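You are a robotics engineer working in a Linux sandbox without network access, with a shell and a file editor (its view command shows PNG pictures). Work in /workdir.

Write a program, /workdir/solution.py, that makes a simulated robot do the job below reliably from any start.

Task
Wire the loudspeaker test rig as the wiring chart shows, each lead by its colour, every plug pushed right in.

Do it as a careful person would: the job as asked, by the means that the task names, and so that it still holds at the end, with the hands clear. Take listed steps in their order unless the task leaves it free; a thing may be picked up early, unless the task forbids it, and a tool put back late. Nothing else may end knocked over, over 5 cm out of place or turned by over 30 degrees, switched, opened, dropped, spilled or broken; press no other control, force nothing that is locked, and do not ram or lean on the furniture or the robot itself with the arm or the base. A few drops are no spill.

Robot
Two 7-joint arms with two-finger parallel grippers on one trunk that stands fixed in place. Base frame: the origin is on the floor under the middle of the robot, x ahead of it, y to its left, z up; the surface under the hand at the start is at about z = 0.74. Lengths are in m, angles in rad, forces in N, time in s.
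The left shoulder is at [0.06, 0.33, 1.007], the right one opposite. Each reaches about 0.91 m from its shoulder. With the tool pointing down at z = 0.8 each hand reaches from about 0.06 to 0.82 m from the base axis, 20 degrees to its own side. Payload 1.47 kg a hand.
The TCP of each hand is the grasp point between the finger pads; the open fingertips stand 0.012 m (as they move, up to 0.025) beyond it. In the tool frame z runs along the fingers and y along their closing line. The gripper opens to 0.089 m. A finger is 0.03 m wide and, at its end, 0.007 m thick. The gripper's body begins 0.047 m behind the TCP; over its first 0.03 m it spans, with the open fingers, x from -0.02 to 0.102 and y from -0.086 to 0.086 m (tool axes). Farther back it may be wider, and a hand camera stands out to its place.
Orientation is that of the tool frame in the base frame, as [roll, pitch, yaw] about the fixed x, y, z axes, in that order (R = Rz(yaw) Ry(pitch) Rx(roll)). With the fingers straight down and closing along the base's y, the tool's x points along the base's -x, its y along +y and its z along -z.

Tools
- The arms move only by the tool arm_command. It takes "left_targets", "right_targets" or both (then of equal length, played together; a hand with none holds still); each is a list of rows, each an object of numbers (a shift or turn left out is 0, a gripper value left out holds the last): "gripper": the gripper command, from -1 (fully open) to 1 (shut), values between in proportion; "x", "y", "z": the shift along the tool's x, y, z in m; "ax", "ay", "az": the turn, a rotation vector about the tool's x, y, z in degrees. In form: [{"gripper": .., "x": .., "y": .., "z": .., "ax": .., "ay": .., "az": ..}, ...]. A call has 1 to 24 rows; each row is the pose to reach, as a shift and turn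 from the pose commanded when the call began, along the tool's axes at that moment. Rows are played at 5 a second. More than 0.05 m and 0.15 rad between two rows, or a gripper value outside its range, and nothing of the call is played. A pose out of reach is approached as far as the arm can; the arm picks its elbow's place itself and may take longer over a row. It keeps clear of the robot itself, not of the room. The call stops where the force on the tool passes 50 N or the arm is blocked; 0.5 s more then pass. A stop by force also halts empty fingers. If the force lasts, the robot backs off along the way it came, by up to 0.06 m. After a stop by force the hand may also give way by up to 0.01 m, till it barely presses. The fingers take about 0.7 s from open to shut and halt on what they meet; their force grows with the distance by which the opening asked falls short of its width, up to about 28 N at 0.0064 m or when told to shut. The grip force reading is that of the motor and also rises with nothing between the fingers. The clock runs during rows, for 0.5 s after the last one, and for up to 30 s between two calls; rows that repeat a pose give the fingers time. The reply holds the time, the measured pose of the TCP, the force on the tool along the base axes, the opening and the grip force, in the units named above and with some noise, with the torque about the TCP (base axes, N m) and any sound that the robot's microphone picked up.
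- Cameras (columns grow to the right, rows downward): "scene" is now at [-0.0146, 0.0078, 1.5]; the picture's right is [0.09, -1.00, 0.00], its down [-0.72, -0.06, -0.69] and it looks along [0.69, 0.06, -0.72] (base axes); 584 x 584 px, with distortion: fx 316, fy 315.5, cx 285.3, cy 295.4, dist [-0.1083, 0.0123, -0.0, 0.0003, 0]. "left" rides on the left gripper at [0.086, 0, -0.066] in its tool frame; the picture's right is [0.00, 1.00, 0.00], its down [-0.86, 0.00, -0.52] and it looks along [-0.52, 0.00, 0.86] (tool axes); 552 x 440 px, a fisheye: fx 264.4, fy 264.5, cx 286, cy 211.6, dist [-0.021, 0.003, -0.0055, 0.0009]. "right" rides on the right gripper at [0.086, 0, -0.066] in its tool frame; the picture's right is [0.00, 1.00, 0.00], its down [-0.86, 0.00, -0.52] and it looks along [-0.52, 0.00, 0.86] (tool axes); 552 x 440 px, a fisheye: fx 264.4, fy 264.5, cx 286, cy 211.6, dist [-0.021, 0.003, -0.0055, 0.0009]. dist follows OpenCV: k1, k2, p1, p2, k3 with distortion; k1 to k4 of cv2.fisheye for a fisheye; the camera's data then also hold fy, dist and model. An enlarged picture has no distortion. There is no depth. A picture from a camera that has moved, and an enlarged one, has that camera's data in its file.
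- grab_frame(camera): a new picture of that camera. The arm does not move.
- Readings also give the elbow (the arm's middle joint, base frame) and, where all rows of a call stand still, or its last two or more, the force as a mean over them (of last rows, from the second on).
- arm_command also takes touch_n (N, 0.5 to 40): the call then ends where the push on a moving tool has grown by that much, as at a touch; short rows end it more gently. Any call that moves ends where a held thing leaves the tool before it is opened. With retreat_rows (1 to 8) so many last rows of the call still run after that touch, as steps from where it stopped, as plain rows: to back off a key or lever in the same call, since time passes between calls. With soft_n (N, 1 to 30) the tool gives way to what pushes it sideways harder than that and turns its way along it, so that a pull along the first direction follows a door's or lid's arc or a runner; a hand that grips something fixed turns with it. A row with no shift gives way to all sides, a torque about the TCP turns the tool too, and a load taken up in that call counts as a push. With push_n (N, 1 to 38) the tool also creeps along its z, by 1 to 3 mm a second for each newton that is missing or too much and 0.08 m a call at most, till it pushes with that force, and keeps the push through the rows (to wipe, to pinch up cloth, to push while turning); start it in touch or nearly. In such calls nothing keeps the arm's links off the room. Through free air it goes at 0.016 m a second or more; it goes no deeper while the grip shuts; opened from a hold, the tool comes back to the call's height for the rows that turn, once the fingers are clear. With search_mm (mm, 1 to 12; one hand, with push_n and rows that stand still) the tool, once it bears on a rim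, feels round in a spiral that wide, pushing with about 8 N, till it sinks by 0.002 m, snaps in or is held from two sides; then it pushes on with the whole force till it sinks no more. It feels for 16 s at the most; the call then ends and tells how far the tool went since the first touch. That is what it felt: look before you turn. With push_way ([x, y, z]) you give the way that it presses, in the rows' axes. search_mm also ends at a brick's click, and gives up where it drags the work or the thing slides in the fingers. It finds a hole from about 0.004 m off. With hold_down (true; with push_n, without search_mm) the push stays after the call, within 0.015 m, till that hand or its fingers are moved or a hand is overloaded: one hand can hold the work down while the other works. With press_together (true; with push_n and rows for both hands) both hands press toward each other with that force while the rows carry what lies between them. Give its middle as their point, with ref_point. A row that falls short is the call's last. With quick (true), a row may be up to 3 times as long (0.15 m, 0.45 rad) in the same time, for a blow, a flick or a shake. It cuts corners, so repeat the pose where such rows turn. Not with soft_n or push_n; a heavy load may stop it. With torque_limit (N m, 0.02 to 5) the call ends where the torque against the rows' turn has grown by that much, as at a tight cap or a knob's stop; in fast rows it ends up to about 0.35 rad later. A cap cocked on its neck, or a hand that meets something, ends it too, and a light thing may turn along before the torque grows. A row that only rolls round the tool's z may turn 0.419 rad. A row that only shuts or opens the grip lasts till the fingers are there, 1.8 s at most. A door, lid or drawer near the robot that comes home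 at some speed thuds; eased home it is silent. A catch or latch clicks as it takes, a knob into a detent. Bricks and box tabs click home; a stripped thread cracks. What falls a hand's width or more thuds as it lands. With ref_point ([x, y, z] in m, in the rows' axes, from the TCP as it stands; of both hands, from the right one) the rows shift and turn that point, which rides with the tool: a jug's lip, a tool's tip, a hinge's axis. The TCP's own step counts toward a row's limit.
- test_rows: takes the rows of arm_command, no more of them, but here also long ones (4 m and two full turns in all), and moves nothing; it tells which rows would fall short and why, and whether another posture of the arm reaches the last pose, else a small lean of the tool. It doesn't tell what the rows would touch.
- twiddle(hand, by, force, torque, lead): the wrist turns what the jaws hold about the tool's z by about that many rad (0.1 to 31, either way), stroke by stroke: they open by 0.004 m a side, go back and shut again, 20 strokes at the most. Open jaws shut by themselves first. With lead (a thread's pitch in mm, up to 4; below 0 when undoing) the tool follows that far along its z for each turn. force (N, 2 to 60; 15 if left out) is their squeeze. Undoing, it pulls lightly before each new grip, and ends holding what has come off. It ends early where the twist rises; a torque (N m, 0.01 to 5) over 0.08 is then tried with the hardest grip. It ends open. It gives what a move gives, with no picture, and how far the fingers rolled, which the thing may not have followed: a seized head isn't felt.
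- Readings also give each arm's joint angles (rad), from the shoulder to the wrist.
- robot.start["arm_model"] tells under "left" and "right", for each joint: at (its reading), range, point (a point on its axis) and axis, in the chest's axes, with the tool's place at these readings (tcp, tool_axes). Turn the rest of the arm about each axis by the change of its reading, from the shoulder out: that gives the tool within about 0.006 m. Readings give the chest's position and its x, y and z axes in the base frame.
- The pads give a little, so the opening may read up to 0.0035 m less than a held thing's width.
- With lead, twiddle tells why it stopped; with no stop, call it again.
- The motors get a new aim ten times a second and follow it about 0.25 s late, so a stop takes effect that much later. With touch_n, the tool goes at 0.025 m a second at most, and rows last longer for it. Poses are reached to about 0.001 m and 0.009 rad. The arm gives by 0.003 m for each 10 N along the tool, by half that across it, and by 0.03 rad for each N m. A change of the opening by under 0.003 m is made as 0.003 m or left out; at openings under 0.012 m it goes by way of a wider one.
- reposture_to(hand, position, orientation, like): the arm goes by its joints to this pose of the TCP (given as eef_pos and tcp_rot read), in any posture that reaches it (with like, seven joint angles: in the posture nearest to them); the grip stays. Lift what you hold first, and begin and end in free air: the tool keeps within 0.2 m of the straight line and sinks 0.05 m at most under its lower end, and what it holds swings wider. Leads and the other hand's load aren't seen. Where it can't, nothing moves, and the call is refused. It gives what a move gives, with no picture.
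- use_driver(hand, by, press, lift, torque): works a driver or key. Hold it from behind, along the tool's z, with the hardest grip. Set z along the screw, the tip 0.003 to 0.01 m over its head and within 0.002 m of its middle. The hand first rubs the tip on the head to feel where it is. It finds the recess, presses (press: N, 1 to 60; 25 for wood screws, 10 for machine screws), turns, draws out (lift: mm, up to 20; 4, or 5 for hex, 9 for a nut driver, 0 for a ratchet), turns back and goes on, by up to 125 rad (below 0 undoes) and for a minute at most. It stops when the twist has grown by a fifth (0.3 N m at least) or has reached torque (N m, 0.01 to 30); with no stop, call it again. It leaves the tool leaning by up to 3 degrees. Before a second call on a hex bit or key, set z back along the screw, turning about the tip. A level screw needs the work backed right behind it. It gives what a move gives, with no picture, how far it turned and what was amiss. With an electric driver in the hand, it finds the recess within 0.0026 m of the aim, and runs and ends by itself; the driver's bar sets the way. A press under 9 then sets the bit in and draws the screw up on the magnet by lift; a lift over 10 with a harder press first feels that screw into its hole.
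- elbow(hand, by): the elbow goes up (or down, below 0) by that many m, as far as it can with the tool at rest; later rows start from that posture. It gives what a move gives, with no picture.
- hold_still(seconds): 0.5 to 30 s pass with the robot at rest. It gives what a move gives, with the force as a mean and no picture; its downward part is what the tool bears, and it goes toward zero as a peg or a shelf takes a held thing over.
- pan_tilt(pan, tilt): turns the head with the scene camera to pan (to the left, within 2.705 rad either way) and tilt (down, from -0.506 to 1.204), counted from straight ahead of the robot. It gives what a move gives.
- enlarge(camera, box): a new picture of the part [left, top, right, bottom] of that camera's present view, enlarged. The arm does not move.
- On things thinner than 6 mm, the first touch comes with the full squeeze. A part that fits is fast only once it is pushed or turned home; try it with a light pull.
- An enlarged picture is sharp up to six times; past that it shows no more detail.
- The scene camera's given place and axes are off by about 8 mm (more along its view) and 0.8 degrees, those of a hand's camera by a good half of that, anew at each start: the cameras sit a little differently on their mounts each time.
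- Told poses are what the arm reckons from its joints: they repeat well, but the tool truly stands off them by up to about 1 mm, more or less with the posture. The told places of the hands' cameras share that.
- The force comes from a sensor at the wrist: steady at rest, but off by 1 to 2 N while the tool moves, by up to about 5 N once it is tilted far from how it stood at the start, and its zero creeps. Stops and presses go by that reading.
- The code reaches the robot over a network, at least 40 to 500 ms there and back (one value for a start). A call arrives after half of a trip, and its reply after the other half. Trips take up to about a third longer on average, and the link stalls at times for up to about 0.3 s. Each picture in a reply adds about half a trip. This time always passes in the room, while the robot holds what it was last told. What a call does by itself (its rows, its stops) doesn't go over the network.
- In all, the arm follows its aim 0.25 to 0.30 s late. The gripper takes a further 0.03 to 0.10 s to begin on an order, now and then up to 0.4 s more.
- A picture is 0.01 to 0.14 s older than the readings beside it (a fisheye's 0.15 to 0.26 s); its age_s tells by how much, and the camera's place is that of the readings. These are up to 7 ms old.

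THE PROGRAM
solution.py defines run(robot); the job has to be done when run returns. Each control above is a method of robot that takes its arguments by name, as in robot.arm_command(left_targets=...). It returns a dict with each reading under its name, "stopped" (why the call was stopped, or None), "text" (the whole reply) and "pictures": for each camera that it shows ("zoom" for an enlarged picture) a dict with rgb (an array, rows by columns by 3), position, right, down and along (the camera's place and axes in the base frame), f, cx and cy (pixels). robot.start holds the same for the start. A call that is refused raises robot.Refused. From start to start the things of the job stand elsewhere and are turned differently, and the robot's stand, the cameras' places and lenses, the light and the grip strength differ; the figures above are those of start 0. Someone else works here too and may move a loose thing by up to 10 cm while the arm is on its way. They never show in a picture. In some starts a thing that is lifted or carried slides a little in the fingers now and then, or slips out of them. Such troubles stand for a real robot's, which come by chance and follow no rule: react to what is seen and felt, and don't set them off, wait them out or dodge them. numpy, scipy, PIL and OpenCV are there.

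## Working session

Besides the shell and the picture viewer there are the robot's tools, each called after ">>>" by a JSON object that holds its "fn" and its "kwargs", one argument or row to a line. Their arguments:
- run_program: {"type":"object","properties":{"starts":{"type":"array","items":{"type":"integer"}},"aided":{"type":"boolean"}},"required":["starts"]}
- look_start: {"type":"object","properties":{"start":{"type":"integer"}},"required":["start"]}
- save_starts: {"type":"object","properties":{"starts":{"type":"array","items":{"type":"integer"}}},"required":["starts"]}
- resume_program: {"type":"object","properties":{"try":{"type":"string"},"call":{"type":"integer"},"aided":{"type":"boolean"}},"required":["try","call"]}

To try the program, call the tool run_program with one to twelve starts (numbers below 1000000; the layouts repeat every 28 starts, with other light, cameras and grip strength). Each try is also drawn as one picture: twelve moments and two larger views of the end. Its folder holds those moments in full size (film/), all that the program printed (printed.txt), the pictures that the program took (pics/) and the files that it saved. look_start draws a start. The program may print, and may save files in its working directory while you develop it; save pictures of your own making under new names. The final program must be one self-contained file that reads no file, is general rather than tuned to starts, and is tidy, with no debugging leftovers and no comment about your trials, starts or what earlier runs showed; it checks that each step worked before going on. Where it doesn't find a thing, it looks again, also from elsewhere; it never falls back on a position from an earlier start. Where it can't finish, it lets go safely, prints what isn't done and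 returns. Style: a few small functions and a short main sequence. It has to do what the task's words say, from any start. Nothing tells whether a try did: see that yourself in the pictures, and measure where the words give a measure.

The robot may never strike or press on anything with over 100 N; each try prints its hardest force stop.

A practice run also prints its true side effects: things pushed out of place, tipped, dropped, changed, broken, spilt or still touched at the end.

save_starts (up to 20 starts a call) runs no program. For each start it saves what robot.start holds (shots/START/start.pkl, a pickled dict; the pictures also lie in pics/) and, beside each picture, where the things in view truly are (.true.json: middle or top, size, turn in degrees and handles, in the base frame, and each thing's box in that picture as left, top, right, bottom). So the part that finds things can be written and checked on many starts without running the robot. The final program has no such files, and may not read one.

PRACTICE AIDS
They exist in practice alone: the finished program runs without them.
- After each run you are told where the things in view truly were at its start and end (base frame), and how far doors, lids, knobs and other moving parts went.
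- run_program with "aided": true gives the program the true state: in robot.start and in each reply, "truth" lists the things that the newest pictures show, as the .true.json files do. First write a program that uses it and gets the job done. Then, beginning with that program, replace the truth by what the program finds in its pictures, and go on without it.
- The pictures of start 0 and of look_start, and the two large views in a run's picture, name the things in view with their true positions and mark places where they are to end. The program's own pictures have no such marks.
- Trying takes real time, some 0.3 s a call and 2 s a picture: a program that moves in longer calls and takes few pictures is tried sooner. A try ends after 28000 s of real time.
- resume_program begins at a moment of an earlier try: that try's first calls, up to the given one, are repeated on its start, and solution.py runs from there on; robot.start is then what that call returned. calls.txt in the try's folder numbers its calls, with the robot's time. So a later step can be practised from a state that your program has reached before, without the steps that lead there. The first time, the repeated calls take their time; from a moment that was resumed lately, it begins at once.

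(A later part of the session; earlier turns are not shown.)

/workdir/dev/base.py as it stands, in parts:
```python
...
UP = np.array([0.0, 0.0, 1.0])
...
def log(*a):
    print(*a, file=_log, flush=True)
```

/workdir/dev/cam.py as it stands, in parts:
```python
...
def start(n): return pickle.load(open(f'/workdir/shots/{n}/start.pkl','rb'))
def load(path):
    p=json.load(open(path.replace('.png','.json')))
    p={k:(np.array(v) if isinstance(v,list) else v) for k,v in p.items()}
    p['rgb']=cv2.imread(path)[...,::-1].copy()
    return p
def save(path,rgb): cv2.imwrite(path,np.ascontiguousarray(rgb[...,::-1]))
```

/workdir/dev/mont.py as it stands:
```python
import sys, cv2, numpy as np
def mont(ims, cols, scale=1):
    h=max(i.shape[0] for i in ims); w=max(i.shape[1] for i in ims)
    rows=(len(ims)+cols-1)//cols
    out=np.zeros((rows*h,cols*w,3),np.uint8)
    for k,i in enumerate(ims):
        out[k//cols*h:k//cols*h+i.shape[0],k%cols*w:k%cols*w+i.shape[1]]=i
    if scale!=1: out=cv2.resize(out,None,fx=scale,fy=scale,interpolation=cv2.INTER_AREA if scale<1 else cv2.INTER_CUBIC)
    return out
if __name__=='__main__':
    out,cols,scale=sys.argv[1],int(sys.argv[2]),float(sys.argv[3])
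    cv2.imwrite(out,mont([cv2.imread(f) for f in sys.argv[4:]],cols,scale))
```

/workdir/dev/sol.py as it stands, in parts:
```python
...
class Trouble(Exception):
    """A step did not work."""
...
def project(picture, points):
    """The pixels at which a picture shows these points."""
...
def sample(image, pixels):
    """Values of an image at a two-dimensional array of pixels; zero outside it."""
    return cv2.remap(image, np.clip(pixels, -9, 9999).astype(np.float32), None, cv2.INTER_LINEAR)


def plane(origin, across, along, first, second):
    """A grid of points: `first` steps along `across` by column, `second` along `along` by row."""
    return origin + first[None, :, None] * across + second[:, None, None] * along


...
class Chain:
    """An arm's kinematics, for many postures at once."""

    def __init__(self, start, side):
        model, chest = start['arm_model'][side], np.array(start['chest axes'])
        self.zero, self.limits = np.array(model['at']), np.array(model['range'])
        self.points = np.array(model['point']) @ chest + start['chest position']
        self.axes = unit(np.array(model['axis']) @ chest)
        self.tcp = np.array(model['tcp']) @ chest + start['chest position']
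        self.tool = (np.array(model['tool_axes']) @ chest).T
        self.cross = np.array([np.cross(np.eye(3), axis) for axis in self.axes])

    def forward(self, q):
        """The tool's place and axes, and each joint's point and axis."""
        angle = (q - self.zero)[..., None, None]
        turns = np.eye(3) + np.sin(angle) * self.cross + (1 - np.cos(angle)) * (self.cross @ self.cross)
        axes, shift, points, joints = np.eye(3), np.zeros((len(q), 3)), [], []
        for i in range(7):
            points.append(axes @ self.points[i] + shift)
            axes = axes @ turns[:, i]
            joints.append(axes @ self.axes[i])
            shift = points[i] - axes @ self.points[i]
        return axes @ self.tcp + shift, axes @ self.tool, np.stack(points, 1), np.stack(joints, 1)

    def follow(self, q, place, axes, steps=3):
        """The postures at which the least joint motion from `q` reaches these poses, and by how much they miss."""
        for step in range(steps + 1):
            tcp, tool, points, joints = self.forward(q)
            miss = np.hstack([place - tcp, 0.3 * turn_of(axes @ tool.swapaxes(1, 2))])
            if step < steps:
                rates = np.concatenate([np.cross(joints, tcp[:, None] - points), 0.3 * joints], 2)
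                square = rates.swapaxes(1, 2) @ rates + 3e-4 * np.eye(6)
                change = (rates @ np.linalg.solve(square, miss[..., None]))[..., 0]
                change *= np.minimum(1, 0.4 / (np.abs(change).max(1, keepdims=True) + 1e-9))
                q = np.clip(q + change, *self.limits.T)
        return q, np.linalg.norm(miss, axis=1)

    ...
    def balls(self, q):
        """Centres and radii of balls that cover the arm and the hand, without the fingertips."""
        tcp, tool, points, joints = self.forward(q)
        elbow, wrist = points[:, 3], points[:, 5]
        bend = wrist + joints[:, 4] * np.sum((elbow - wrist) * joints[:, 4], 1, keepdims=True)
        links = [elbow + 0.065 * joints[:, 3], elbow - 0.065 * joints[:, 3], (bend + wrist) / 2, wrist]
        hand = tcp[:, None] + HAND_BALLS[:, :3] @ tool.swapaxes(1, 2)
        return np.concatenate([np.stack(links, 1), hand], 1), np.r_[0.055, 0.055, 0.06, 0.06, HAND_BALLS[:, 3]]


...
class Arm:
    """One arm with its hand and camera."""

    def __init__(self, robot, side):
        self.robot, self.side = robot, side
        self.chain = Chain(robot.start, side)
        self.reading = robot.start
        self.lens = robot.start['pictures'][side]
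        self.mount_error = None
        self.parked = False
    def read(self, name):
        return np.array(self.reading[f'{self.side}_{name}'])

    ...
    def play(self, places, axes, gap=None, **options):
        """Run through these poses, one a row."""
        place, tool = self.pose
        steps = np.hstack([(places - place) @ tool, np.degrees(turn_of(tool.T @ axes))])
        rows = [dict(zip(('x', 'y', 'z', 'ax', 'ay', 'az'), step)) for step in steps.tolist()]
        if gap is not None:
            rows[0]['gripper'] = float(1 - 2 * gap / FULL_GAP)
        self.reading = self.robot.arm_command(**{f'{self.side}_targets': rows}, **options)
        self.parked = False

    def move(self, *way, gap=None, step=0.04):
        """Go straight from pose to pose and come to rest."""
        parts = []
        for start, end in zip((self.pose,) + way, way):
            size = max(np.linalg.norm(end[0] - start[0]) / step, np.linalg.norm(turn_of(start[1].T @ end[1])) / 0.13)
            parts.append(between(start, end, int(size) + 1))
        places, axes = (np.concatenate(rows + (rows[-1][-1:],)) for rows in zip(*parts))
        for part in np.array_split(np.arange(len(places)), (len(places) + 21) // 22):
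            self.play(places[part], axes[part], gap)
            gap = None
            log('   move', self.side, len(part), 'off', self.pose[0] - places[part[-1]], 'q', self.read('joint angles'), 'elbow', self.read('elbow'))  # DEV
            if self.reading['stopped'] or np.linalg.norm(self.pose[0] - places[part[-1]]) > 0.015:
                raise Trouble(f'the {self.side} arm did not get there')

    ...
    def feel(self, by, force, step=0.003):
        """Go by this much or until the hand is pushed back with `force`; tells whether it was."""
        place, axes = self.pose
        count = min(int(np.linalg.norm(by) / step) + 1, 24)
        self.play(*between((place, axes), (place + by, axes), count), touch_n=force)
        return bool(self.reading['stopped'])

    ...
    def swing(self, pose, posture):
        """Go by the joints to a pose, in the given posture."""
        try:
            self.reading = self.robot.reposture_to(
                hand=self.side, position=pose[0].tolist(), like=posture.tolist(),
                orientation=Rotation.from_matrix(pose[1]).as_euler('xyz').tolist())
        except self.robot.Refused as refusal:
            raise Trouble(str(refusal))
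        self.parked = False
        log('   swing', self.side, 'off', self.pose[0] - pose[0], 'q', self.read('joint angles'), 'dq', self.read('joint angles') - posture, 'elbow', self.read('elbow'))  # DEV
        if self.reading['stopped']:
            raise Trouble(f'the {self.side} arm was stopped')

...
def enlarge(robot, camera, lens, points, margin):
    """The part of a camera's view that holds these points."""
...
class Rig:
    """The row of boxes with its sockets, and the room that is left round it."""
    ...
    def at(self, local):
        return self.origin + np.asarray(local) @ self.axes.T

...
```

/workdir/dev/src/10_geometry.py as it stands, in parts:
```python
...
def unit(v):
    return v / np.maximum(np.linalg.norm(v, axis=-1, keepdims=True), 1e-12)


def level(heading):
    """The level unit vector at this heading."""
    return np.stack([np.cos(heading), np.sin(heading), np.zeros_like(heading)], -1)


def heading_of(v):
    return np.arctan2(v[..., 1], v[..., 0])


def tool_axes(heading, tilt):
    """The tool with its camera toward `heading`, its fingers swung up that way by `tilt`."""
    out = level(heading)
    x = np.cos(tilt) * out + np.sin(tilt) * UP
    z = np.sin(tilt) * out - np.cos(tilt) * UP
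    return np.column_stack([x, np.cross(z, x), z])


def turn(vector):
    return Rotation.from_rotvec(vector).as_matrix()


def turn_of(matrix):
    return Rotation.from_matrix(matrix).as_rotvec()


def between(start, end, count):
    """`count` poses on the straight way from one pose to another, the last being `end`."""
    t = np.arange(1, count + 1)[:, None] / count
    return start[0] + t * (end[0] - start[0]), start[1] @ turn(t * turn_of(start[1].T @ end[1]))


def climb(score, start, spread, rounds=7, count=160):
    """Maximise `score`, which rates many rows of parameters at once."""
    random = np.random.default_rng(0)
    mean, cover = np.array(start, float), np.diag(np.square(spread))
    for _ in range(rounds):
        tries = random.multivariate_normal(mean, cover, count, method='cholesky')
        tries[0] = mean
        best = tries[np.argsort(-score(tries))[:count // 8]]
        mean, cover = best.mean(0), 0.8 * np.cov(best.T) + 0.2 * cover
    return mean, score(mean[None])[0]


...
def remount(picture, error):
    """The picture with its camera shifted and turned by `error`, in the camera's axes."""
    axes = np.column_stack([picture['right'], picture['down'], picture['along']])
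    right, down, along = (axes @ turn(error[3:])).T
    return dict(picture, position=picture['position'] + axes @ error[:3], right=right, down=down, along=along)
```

View /workdir/view/a.png

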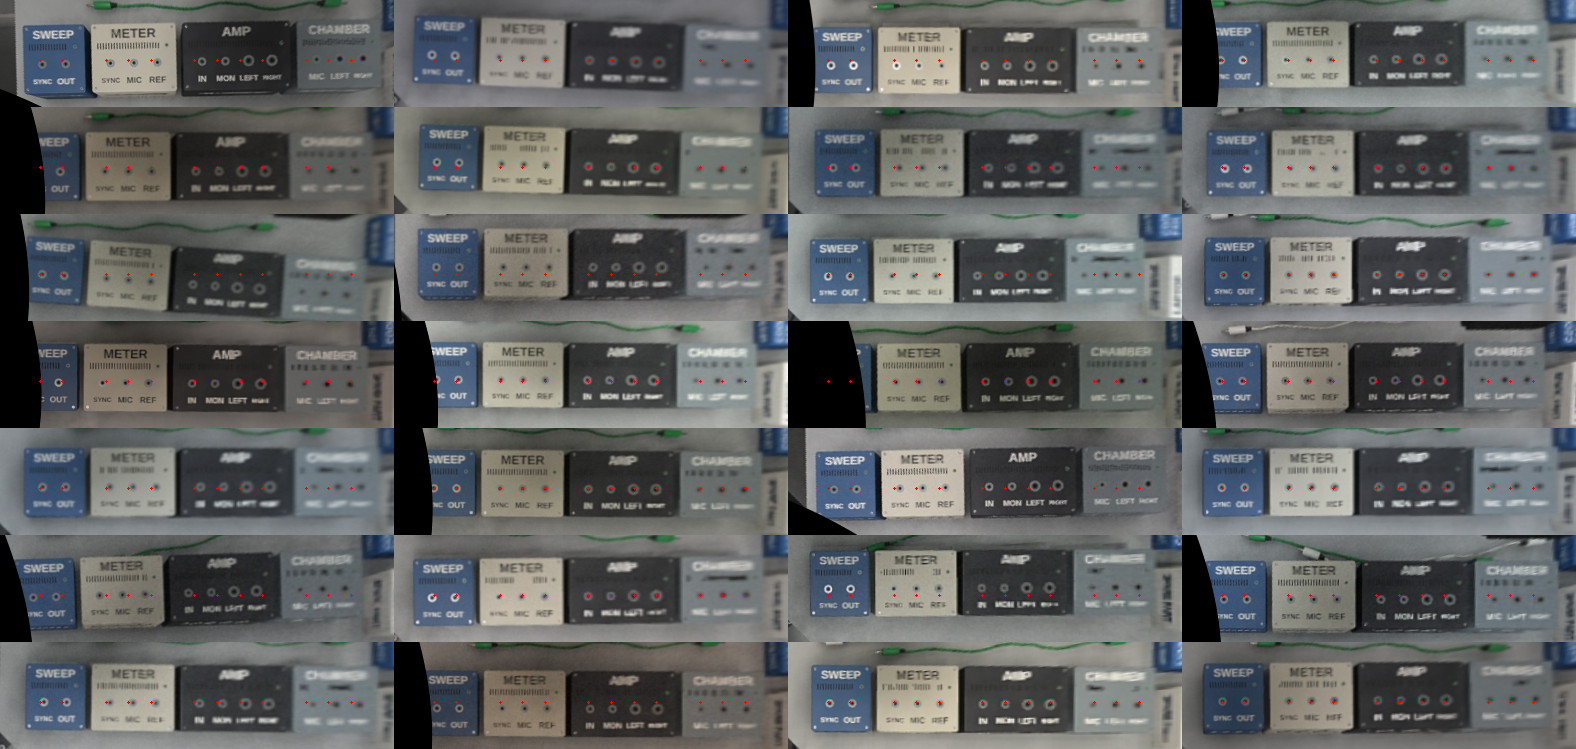

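```bash
cd /workdir && for r in runs/00[6-9]*; do echo $r; ls $r/pics/*.png | xargs -n1 basename | tr '\n' ' '; echo; done; cat dev/e4.py
```

```text
runs/006_start1
000_left.png 000_right.png 000_scene.png 002_scene.png 007_left.png 012_zoom.png 014_zoom.png 015_scene.png 019_zoom.png 020_zoom.png 021_left.png 024_zoom.png 025_zoom.png 028_zoom.png 029_zoom.png 032_zoom.png 033_scene.png 037_left.png 041_zoom.png 044_zoom.png 045_scene.png 048_zoom.png 049_zoom.png 051_left.png 053_zoom.png 054_zoom.png 057_zoom.png 058_zoom.png 061_zoom.png 062_scene.png 
runs/007_start1
000_left.png 000_right.png 000_scene.png 001_scene.png 012_zoom.png 016_zoom.png 017_zoom.png 018_right.png 019_scene.png 025_zoom.png 031_zoom.png 037_zoom.png 038_zoom.png 039_scene.png 
runs/008_start1
000_left.png 000_right.png 000_scene.png 002_scene.png 010_zoom.png 013_zoom.png 015_zoom.png 019_zoom.png 022_zoom.png 025_zoom.png 026_scene.png 
runs/008_start10
000_left.png 000_right.png 000_scene.png 002_scene.png 011_zoom.png 013_zoom.png 015_zoom.png 019_zoom.png 022_zoom.png 025_zoom.png 026_scene.png 
runs/008_start3
000_left.png 000_right.png 000_scene.png 002_scene.png 010_zoom.png 013_zoom.png 015_zoom.png 018_zoom.png 022_zoom.png 025_zoom.png 026_scene.png 
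runs/009_start1
028_scene.png 032_left.png 033_zoom.png 035_zoom.png 036_right.png 037_zoom.png 044_zoom.png 051_zoom.png 064_zoom.png 065_zoom.png 066_scene.png 070_zoom.png 071_zoom.png 072_scene.png 
SOCK=[np.array([0.295+u/1000,-0.033,0.785]) for u in (0,34,99,133,167,232,266,300,334,399,433,467)]
def truth(b,col):
    r=b.robot.grab_frame(camera='scene')
    T=[t for t in r['truth'] if t['name'].startswith(col)]
    for t in T: print(t)
    ends=np.array([t for t in T if 'lead' in t['name']][0]['corners'])
    out=[]
    for t in T:
        if 'plug' in t['name']:
            c=np.array(t['centre']); e=ends[np.argmin(np.linalg.norm(ends-c,axis=1))]; a=unit(c-e); L=t['size'][2]
            out.append((c+a*(L/2-(L-0.038)),a,L-0.038,t['size'][0]))
    return out
def upright(k,p,R,q):
    q,e=k.ik(p,R,q,200)
    for _ in range(60):
        t,M,P,A=k.fk(q); J=np.vstack([np.cross(A,t-P).T,A.T]); n=np.linalg.svd(J)[2][-1]
        g=np.cross(A[:3],P[3]-P[:3])[:,2]@n[:3]
        if abs(g)<1e-3: break
        q,e=k.ik(p,R,q+n*np.clip(g*8,-0.1,0.1))
    return q
def repo(b,h,p,R):
    q=upright(b.kin[h],p,R,b.r[h+'_joint angles']); t=b.r['time_s']; q0=np.array(b.r[h+'_joint angles'])
    b.r=b.robot.reposture_to(hand=h,position=list(map(float,p)),orientation=list(map(float,Rot.from_matrix(R).as_euler('xyz'))),like=list(map(float,q)))
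    b.cmd[h]=(p,R); print('repo',b.r['time_s']-t,np.abs(q-q0).max(),q.round(3),b.r[h+'_joint angles'],b.pose(h)[0]-p,b.r[h+'_elbow'],b.r['stopped'])
def do(b,h,plug,S,head,al=12):
    front,a,pin,dia=plug
    yaw=np.degrees(np.arctan2(-a[1],-a[0])); R=down(yaw,-al)
    corner=front-a*0.032; corner[2]=0.741
    p=corner-R@[0.015,0,0.0245]
    b.go(h,b.cmd[h],gap=0.024)
    repo(b,h,p+UP*0.15,R)
    b.go(h,(p+UP*0.004,R))
    b.go(h,(p-UP*0.005,R),touch_n=3,step=0.004)
    q,_=b.pose(h); print('touch',q-p)
    p[2]=q[2]+0.0012
    b.go(h,(p,R)); b.go(h,(p,R),gap=0)
    q,Q=b.pose(h); tip=Q.T@(front+a*pin-q); ax=Q.T@a; print('tip',tip,ax)
    look=lambda: b.robot.enlarge(camera=h,box=[236,195,336,295])
    look()
    b.go(h,(p+UP*0.1,R)); look()
    p0,R0=b.cmd[h]
    R=down(head,90-al); p=S-R@tip+UP*0.04
    w=Rot.from_matrix(R0.T@R).as_rotvec()
    for t in (0.33,0.66,1):
        b.go(h,(p0+(p-p0)*t,R0@Rot.from_rotvec(w*t).as_matrix())); look()
        if t<1: b.r=b.robot.elbow(hand=h,by=0.1); print(b.r['time_s'],b.r[h+'_elbow'],b.r[h+'_joint angles'])
    b.robot.hold_still(seconds=5); look(); truth(b,'green')
def run(robot):
    b=Bot(robot); b.kin={h:Kin(robot.start,h) for h in ('left','right')}
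    b.go('right',([0.35,-0.4,1.1],down(180)))
    P=sorted(truth(b,'green'),key=lambda p:p[0][0])
    do(b,'left',P[1],np.array([0.527,P[1][0][1]-0.115,0.785]),-75)
```

```bash
cd /workdir && R=runs/006_start1/pics; python3 dev/mont.py view/a.png 4 0.75 $R/012_zoom.png $R/014_zoom.png $R/019_zoom.png $R/020_zoom.png $R/024_zoom.png $R/028_zoom.png $R/033_scene.png $R/041_zoom.png $R/048_zoom.png $R/053_zoom.png $R/062_scene.png runs/009_start1/pics/072_scene.png
```

```text
(no output)
```

View /workdir/view/a.png

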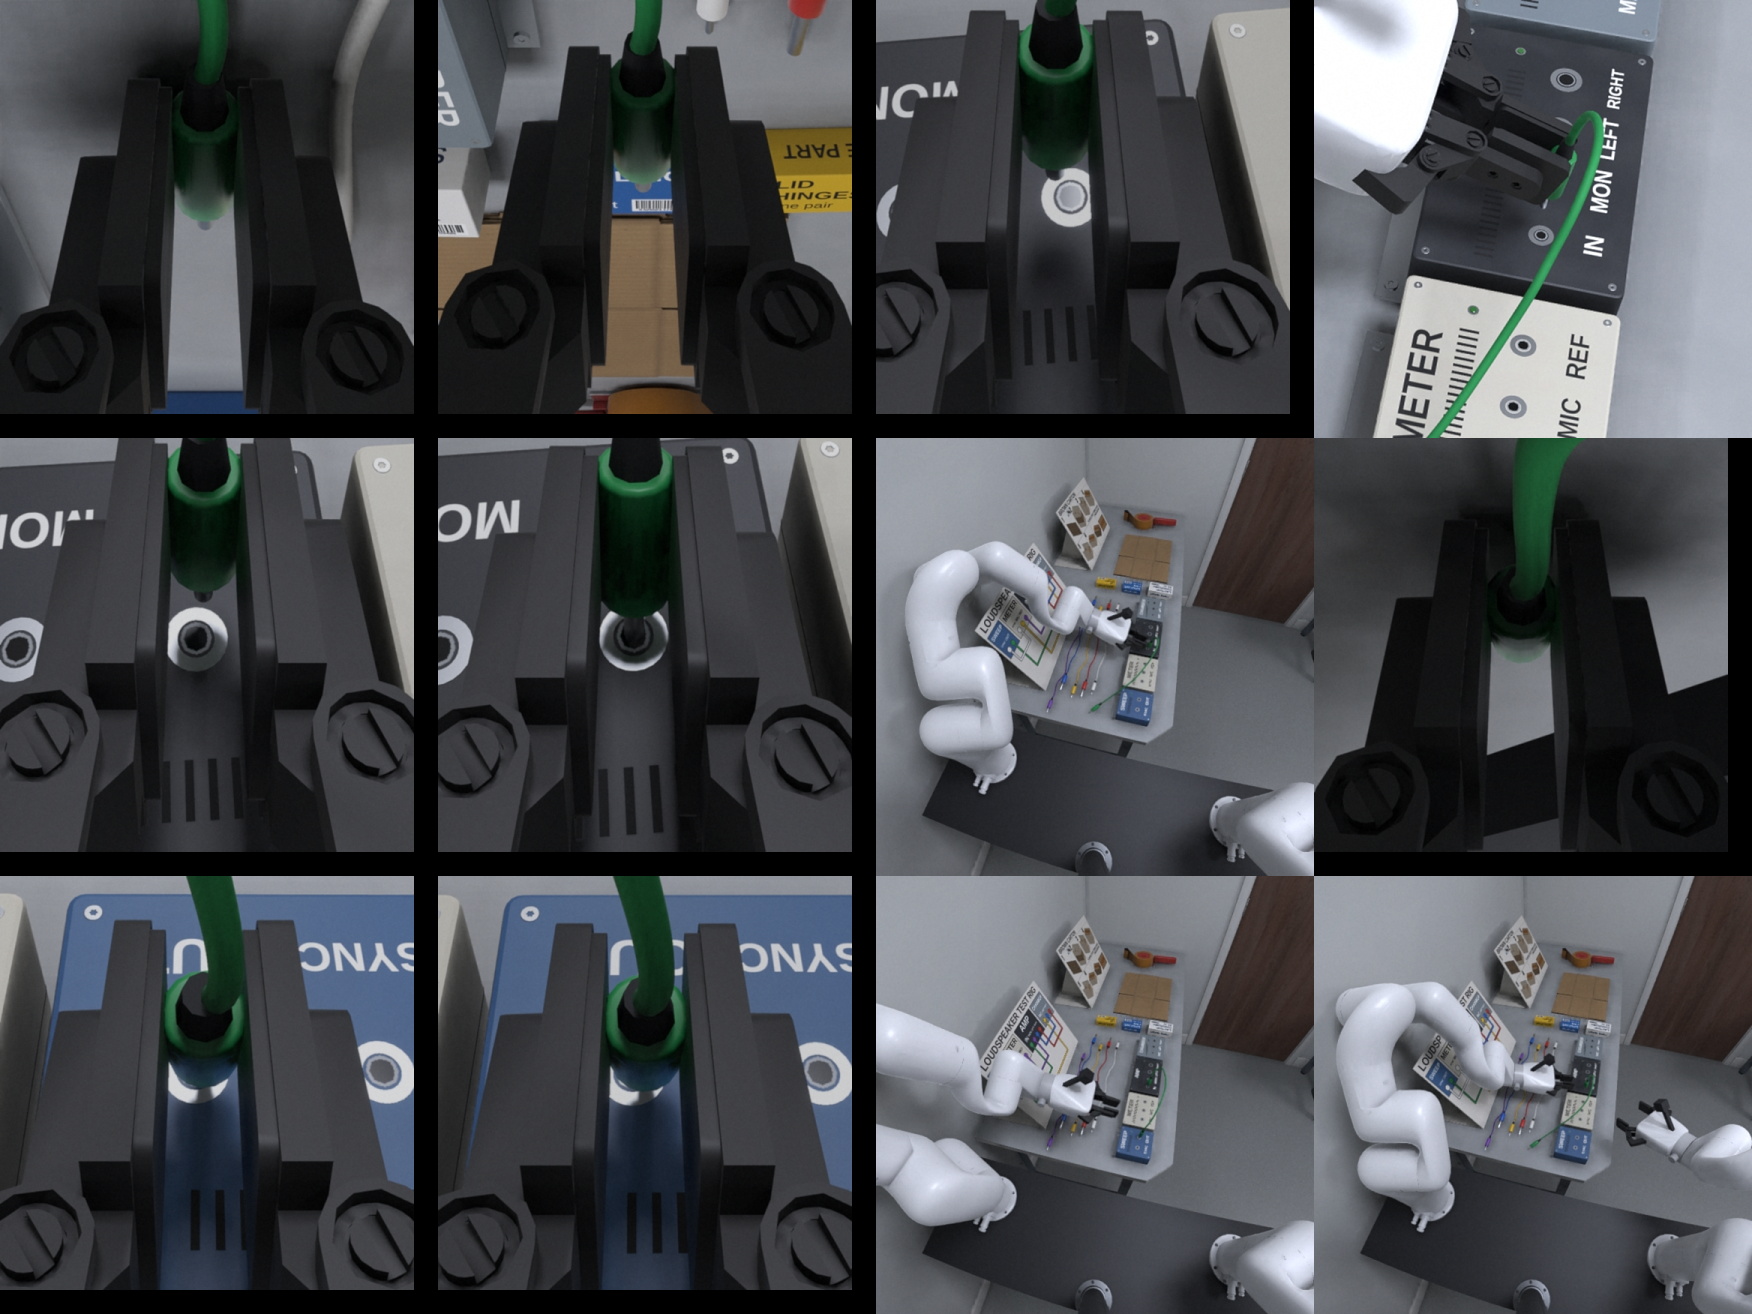

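```bash
cd /workdir/dev && cat > t_chart0.py <<'EOF'
import time,pickle,sys
from sol import *
import cam
from mont import mont
R=pickle.load(open('rigs.pkl','rb'))
ims=[]
for n in range(28):
    s=cam.start(n); rig=Rig(R[n][0],np.radians(-45) if n in(0,18) else 0.)
    p=s['pictures']['left']
    g=plane(rig.at([0,0.30,-0.046]),rig.axes[:,0],rig.axes@[0,.5,.866],np.arange(-.06,.5,.0014),np.arange(.34,-.03,-.0014))
    im=sample(p['rgb'],project(p,g))
    ims.append(im)
cam.save('/workdir/view/a.png',mont(ims[:20],4))
EOF
python3 t_chart0.py
```

```text
(no output)
```

View /workdir/view/a.png

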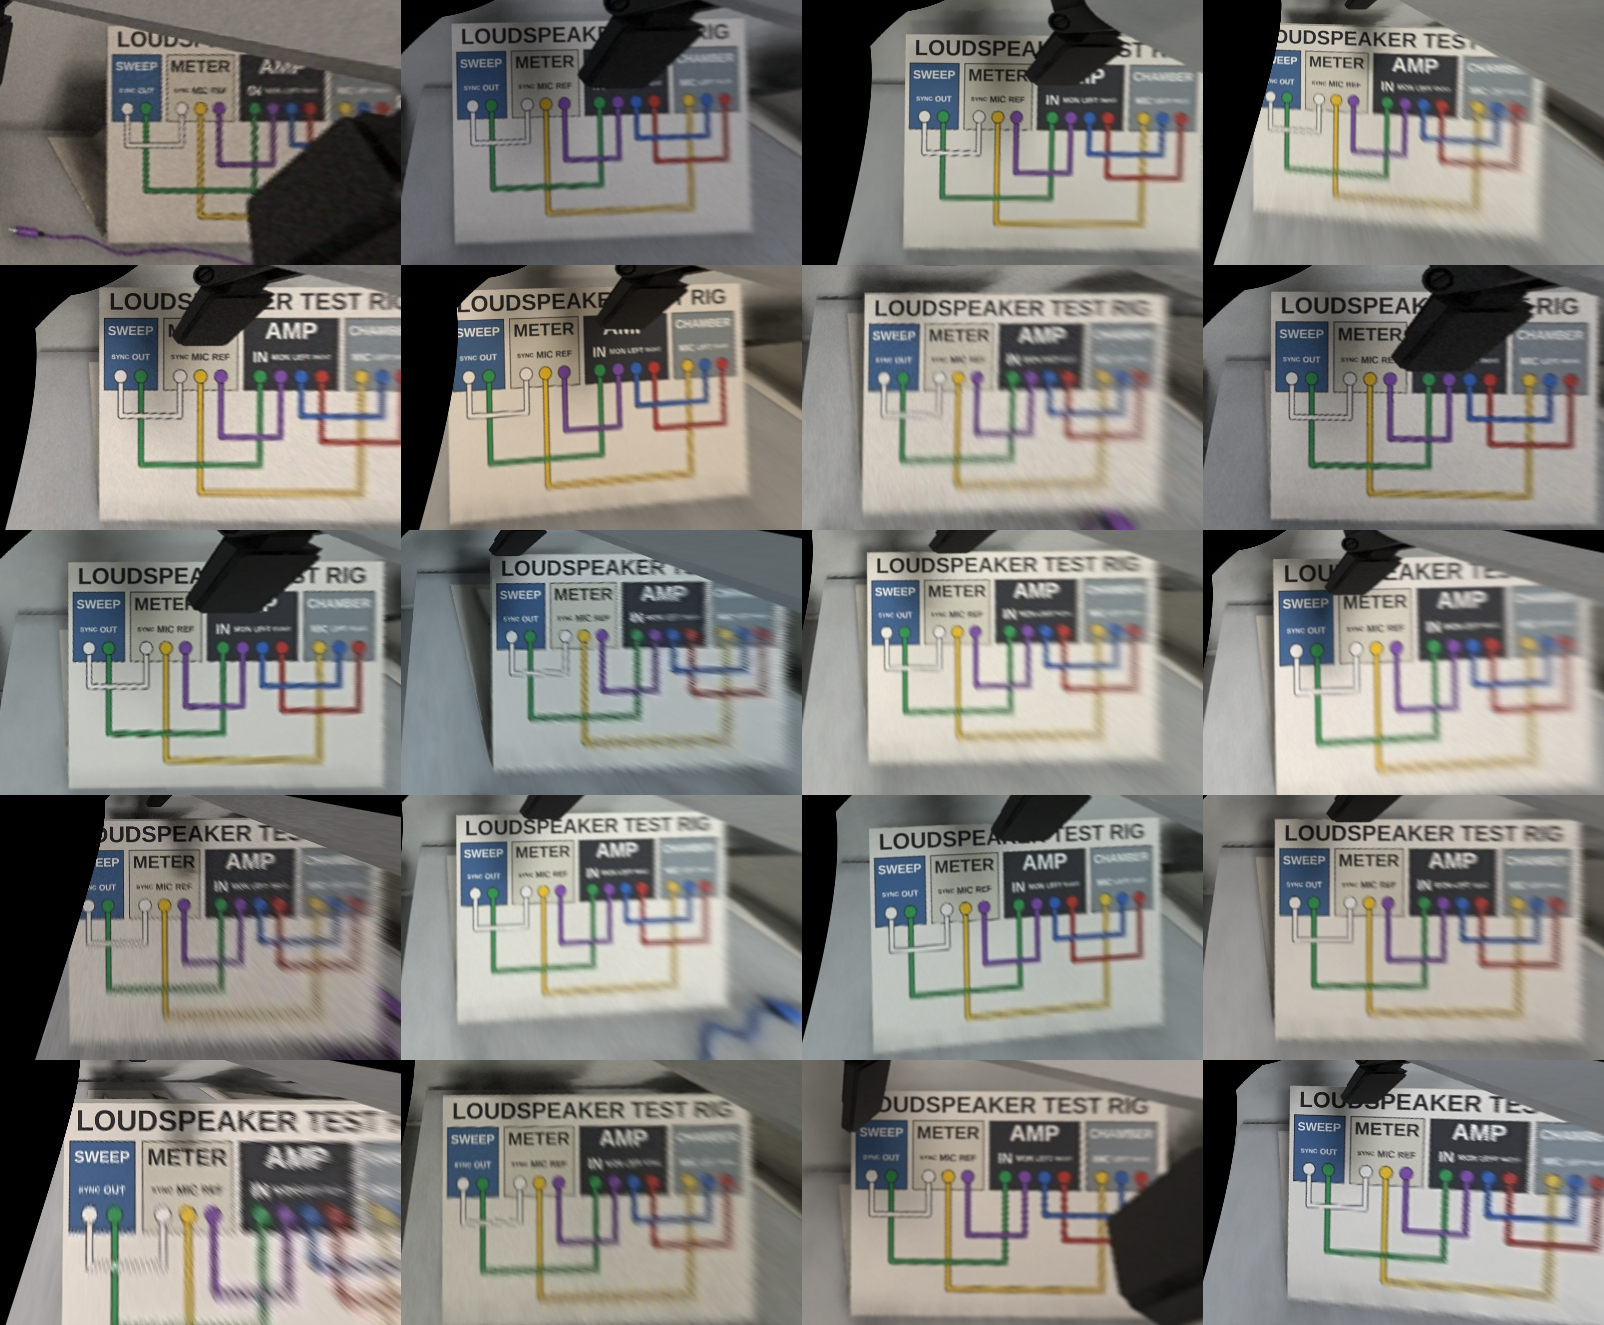

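```bash
cd /workdir && python3 - <<'EOF'
import re
g=open('dev/src/10_geometry.py').read()
a=g.index('def tool_axes'); b=g.index('def turn(')
g=g[:a]+'''def wrap(angle):
    return (angle + np.pi) % (2 * np.pi) - np.pi


def tool_axes(pose):
    """A pose is x, y, z, the heading of the camera's side, and how far the fingers are swung up that way."""
    out, tilt = level(pose[..., 3]), pose[..., 4:]
    x = np.cos(tilt) * out + np.sin(tilt) * UP
    z = np.sin(tilt) * out - np.cos(tilt) * UP
    return np.stack([x, np.cross(z, x), z], -1)


def pose_with(point, at, heading, tilt):
    """The pose that brings a point of the tool frame to a place."""
    pose = np.r_[at, heading, tilt]
    return shifted(pose, -tool_axes(pose) @ point)


def shifted(pose, by):
    return pose + np.r_[by, 0, 0]


def between(start, end, step, swing):
    """Poses on the straight way from `start` to `end`, no more than `step` metres and `swing` radians apart."""
    change = end - start
    size = max(np.linalg.norm(change[..., :3], axis=-1).max() / step,
               np.linalg.norm(change[..., 3:], axis=-1).max() / swing)
    return [start + t * change for t in np.linspace(0, 1, int(size) + 2)[1:]]


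'''+g[b:]
a=g.index('def between(start, end, count)'); b=g.index('def climb')
g=g[:a]+g[b:]
open('dev/src/10_geometry.py','w').write(g)
EOF
cat > dev/src/20_arm.py <<'EOF'
# ---------------------------------------------------------------- arms

class Chain:
    """An arm's kinematics, for many postures at once."""

    def __init__(self, start, side):
        model, chest = start['arm_model'][side], np.array(start['chest axes'])
        self.zero, self.limits = np.array(model['at']), np.array(model['range']).T
        self.points = np.array(model['point']) @ chest + start['chest position']
        self.axes = unit(np.array(model['axis']) @ chest)
        self.tcp = np.array(model['tcp']) @ chest + start['chest position']
        self.tool = (np.array(model['tool_axes']) @ chest).T
        self.cross = np.array([np.cross(np.eye(3), axis) for axis in self.axes])

    def forward(self, q):
        """The tool's place and axes, and each joint's point and axis."""
        angle = (q - self.zero)[..., None, None]
        turns = np.eye(3) + np.sin(angle) * self.cross + (1 - np.cos(angle)) * (self.cross @ self.cross)
        axes, shift, points, joints = np.eye(3), np.zeros((len(q), 3)), [], []
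        for i in range(7):
            points.append(axes @ self.points[i] + shift)
            axes = axes @ turns[:, i]
            joints.append(axes @ self.axes[i])
            shift = points[i] - axes @ self.points[i]
        return axes @ self.tcp + shift, axes @ self.tool, np.stack(points, 1), np.stack(joints, 1)

    def follow(self, q, poses, steps=3):
        """The postures at which the least joint motion from `q` reaches these poses, and by how much they miss."""
        wanted = tool_axes(poses)
        for step in range(steps + 1):
            tcp, tool, points, joints = self.forward(q)
            miss = np.hstack([poses[:, :3] - tcp, 0.3 * turn_of(wanted @ tool.swapaxes(1, 2))])
            if step < steps:
                rates = np.concatenate([np.cross(joints, tcp[:, None] - points), 0.3 * joints], 2)
                square = rates.swapaxes(1, 2) @ rates + 3e-4 * np.eye(6)
                change = (rates @ np.linalg.solve(square, miss[..., None]))[..., 0]
                change *= np.minimum(1, 0.4 / (np.abs(change).max(1, keepdims=True) + 1e-9))
                q = np.clip(q + change, *self.limits)
        return q, np.linalg.norm(miss, axis=1)

    def postures(self, pose):
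        """Postures for a pose, with the elbow swung to several sides."""
        swings, hand = np.linspace(-1.2, 1.2, 9), self.axes[0, 2].round()
        bearing = heading_of(pose[:3] - self.points[0])
        q = np.tile([hand * bearing, 0, 0, 1.9, 0, 1.2, wrap(hand * (bearing - pose[3]))], (len(swings), 1))
        q[:, 0] += swings
        q[:, 2] -= swings
        q, miss = self.follow(q, np.tile(pose, (len(q), 1)), 16)
        return q[miss < 0.001]

    def balls(self, q):
        """Centres and radii of balls that cover the arm and the hand, without the fingertips."""
        tcp, tool, points, joints = self.forward(q)
        elbow, wrist = points[:, 3], points[:, 5]
        bend = wrist + joints[:, 4] * np.sum((elbow - wrist) * joints[:, 4], 1, keepdims=True)
        links = [elbow + 0.065 * joints[:, 3], elbow - 0.065 * joints[:, 3], (bend + wrist) / 2, wrist]
        hand = tcp[:, None] + HAND_BALLS[:, :3] @ tool.swapaxes(1, 2)
        return np.concatenate([np.stack(links, 1), hand], 1), np.r_[0.055, 0.055, 0.06, 0.06, HAND_BALLS[:, 3]]


class Arm:
    """One arm with its hand and camera."""

    def __init__(self, robot, side):
        self.robot, self.side = robot, side
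        self.chain = Chain(robot.start, side)
        self.reading = robot.start
        self.lens = robot.start['pictures'][side]
        self.mount_error = np.zeros(6)

    def read(self, name):
        return np.array(self.reading[f'{self.side}_{name}'])

    @property
    def axes(self):
        return Rotation.from_euler('xyz', self.read('tcp_rot')).as_matrix()

    @property
    def pose(self):
        x, y, z = self.axes.T
        return np.r_[self.read('eef_pos'), heading_of(np.cross(UP, y)), np.arctan2(x[2], -z[2])]

    def at(self, point):
        """Where a point of the tool frame is."""
        return self.read('eef_pos') + self.axes @ point

    def play(self, poses, gap=None, **options):
        """Run through these poses, one a row; tells whether the hand was stopped."""
        poses, tool = np.array(poses), self.axes
        steps = np.hstack([(poses[:, :3] - self.pose[:3]) @ tool, np.degrees(turn_of(tool.T @ tool_axes(poses)))])
        rows = [dict(zip(('x', 'y', 'z', 'ax', 'ay', 'az'), step)) for step in steps.tolist()]
        if gap is not None:
            rows[0]['gripper'] = float(1 - 2 * gap / FULL_GAP)
        self.reading = self.robot.arm_command(**{f'{self.side}_targets': rows}, **options)
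        return bool(self.reading['stopped'])

    def move(self, *way, gap=None, step=0.04):
        """Go straight from pose to pose and come to rest."""
        way = joined(self.pose, way)
        poses = [pose for leg in zip(way, way[1:]) for pose in between(*leg, step, 0.13)] + [way[-1]]
        for part in np.array_split(poses, (len(poses) + 21) // 22):
            stopped = self.play(part, gap)
            log('   move', self.side, len(part), 'off', (self.pose - part[-1])[:3] * 1000, 'q', self.read('joint angles').round(2), 'elbow', self.read('elbow').round(2))  # DEV
            if stopped or np.linalg.norm(self.pose[:3] - part[-1, :3]) > 0.015:
                raise Trouble(f'the {self.side} arm did not get there')
            gap = None

    def shift(self, by, **options):
        self.move(shifted(self.pose, by), **options)

    def feel(self, by, force, step=0.003):
        """Go by this much or until the hand is pushed back with `force`; tells whether it was."""
        step = max(step, np.linalg.norm(by) / 23)
        return self.play(between(self.pose, shifted(self.pose, by), step, 1), touch_n=force)

    def grip(self, gap):
        self.play([self.pose], gap)

    def swing(self, pose, posture):
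        """Go by the joints to a pose, in the given posture."""
        try:
            self.reading = self.robot.reposture_to(
                hand=self.side, position=pose[:3].tolist(), like=posture.tolist(),
                orientation=Rotation.from_matrix(tool_axes(pose)).as_euler('xyz').tolist())
        except self.robot.Refused as refusal:
            raise Trouble(str(refusal))
        log('   swing', self.side, 'off', (self.pose - pose)[:3] * 1000, 'q', self.read('joint angles').round(2), 'dq', (self.read('joint angles') - posture).round(2), 'elbow', self.read('elbow').round(2))  # DEV
        if self.reading['stopped']:
            raise Trouble(f'the {self.side} arm was stopped')

    def camera(self):
        """The hand's camera as the robot would tell it."""
        right, down, along = (self.axes @ CAMERA_AXES).T
        return dict(self.lens, position=self.at(CAMERA_AT), right=right, down=down, along=along)

    def snap(self, points, margin=12):
        """An enlarged picture of these points, as it comes."""
        pixels = project(remount(self.camera(), self.mount_error), np.asarray(points))
        size = np.array(self.lens['rgb'].shape[1::-1])
        half = np.clip(np.ptp(pixels, axis=0).max() / 2 + margin, 46, 200)
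        middle = np.clip((pixels.min(0) + pixels.max(0)) / 2, half, size - half)
        box = np.r_[middle - half, middle + half].round().astype(int)
        return self.robot.enlarge(camera=self.side, box=box.tolist())['pictures']['zoom']

    def look(self, points, margin=12):
        """An enlarged picture of these points, with the camera's true place."""
        return remount(self.snap(points, margin), self.mount_error, self.camera())
EOF
python3 - <<'EOF'
import sys; sys.path.insert(0,'/workdir/dev')
import cam, numpy as np, json
np.set_printoptions(precision=4,suppress=True)
P='/workdir/runs/006_start1/pics/'
for n in ['019_zoom','020_zoom','021_left','024_zoom']:
    print(n,json.load(open(P+n+'.json')))
s=cam.start(0); print(s['arm_model']['left']['range'],s['arm_model']['left']['point'],s['arm_model']['left']['axis'])
EOF
```

```text
019_zoom {'position': [0.528, 0.0285, 0.9453], 'right': [-0.9969, 0.0626, -0.0485], 'down': [0.0791, 0.7527, -0.6537], 'along': [-0.0045, -0.6555, -0.7552], 'f': 1004.9, 'cx': 239.0, 'cy': -120.1, 'age_s': 0.248}
020_zoom {'position': [-0.0268, 0.0189, 1.4864], 'right': [0.2479, -0.9688, -0.0002], 'down': [-0.7979, -0.2041, -0.5671], 'along': [0.5494, 0.1408, -0.8236], 'f': 2432.7, 'cx': -248.5, 'cy': 418.6, 'age_s': 0.129}
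021_left {'position': [0.528, 0.0285, 0.9453], 'right': [-0.9969, 0.0626, -0.0485], 'down': [0.0791, 0.7527, -0.6537], 'along': [-0.0044, -0.6554, -0.7553], 'f': 264.4, 'cx': 286.0, 'cy': 211.6, 'fy': 264.5, 'dist': [-0.021, 0.003, -0.0055, 0.0009], 'model': 'fisheye', 'age_s': 0.248}
024_zoom {'position': [0.5237, 0.0244, 0.9334], 'right': [-0.9986, 0.0376, -0.0388], 'down': [0.0538, 0.7384, -0.6722], 'along': [0.0034, -0.6733, -0.7393], 'f': 994.0, 'cx': 271.3, 'cy': -137.9, 'age_s': 0.246}
[[-3.05433, 3.05433], [-2.02458, 2.05949], [-3.05433, 3.05433], [-0.05236, 3.15905], [-3.05433, 3.05433], [-1.65806, 3.10669], [-3.05433, 3.05433]] [[0.06, 0.33, 0.0], [0.06, 0.33, 0.0], [0.0126, 0.3887, 0.2831], [0.0581, 0.3656, 0.2955], [0.3675, 0.1997, 0.3018], [0.3675, 0.1997, 0.3018], [0.4336, 0.1623, 0.2048]] [[0.0, 0.0, -1.0], [0.7781, 0.6281, 0.0], [0.1618, -0.2004, -0.9663], [0.4719, 0.8757, -0.1026], [-0.8521, 0.4828, 0.2019], [0.4931, 0.87, 0.0004], [0.0003, -0.0006, 1.0]]
```

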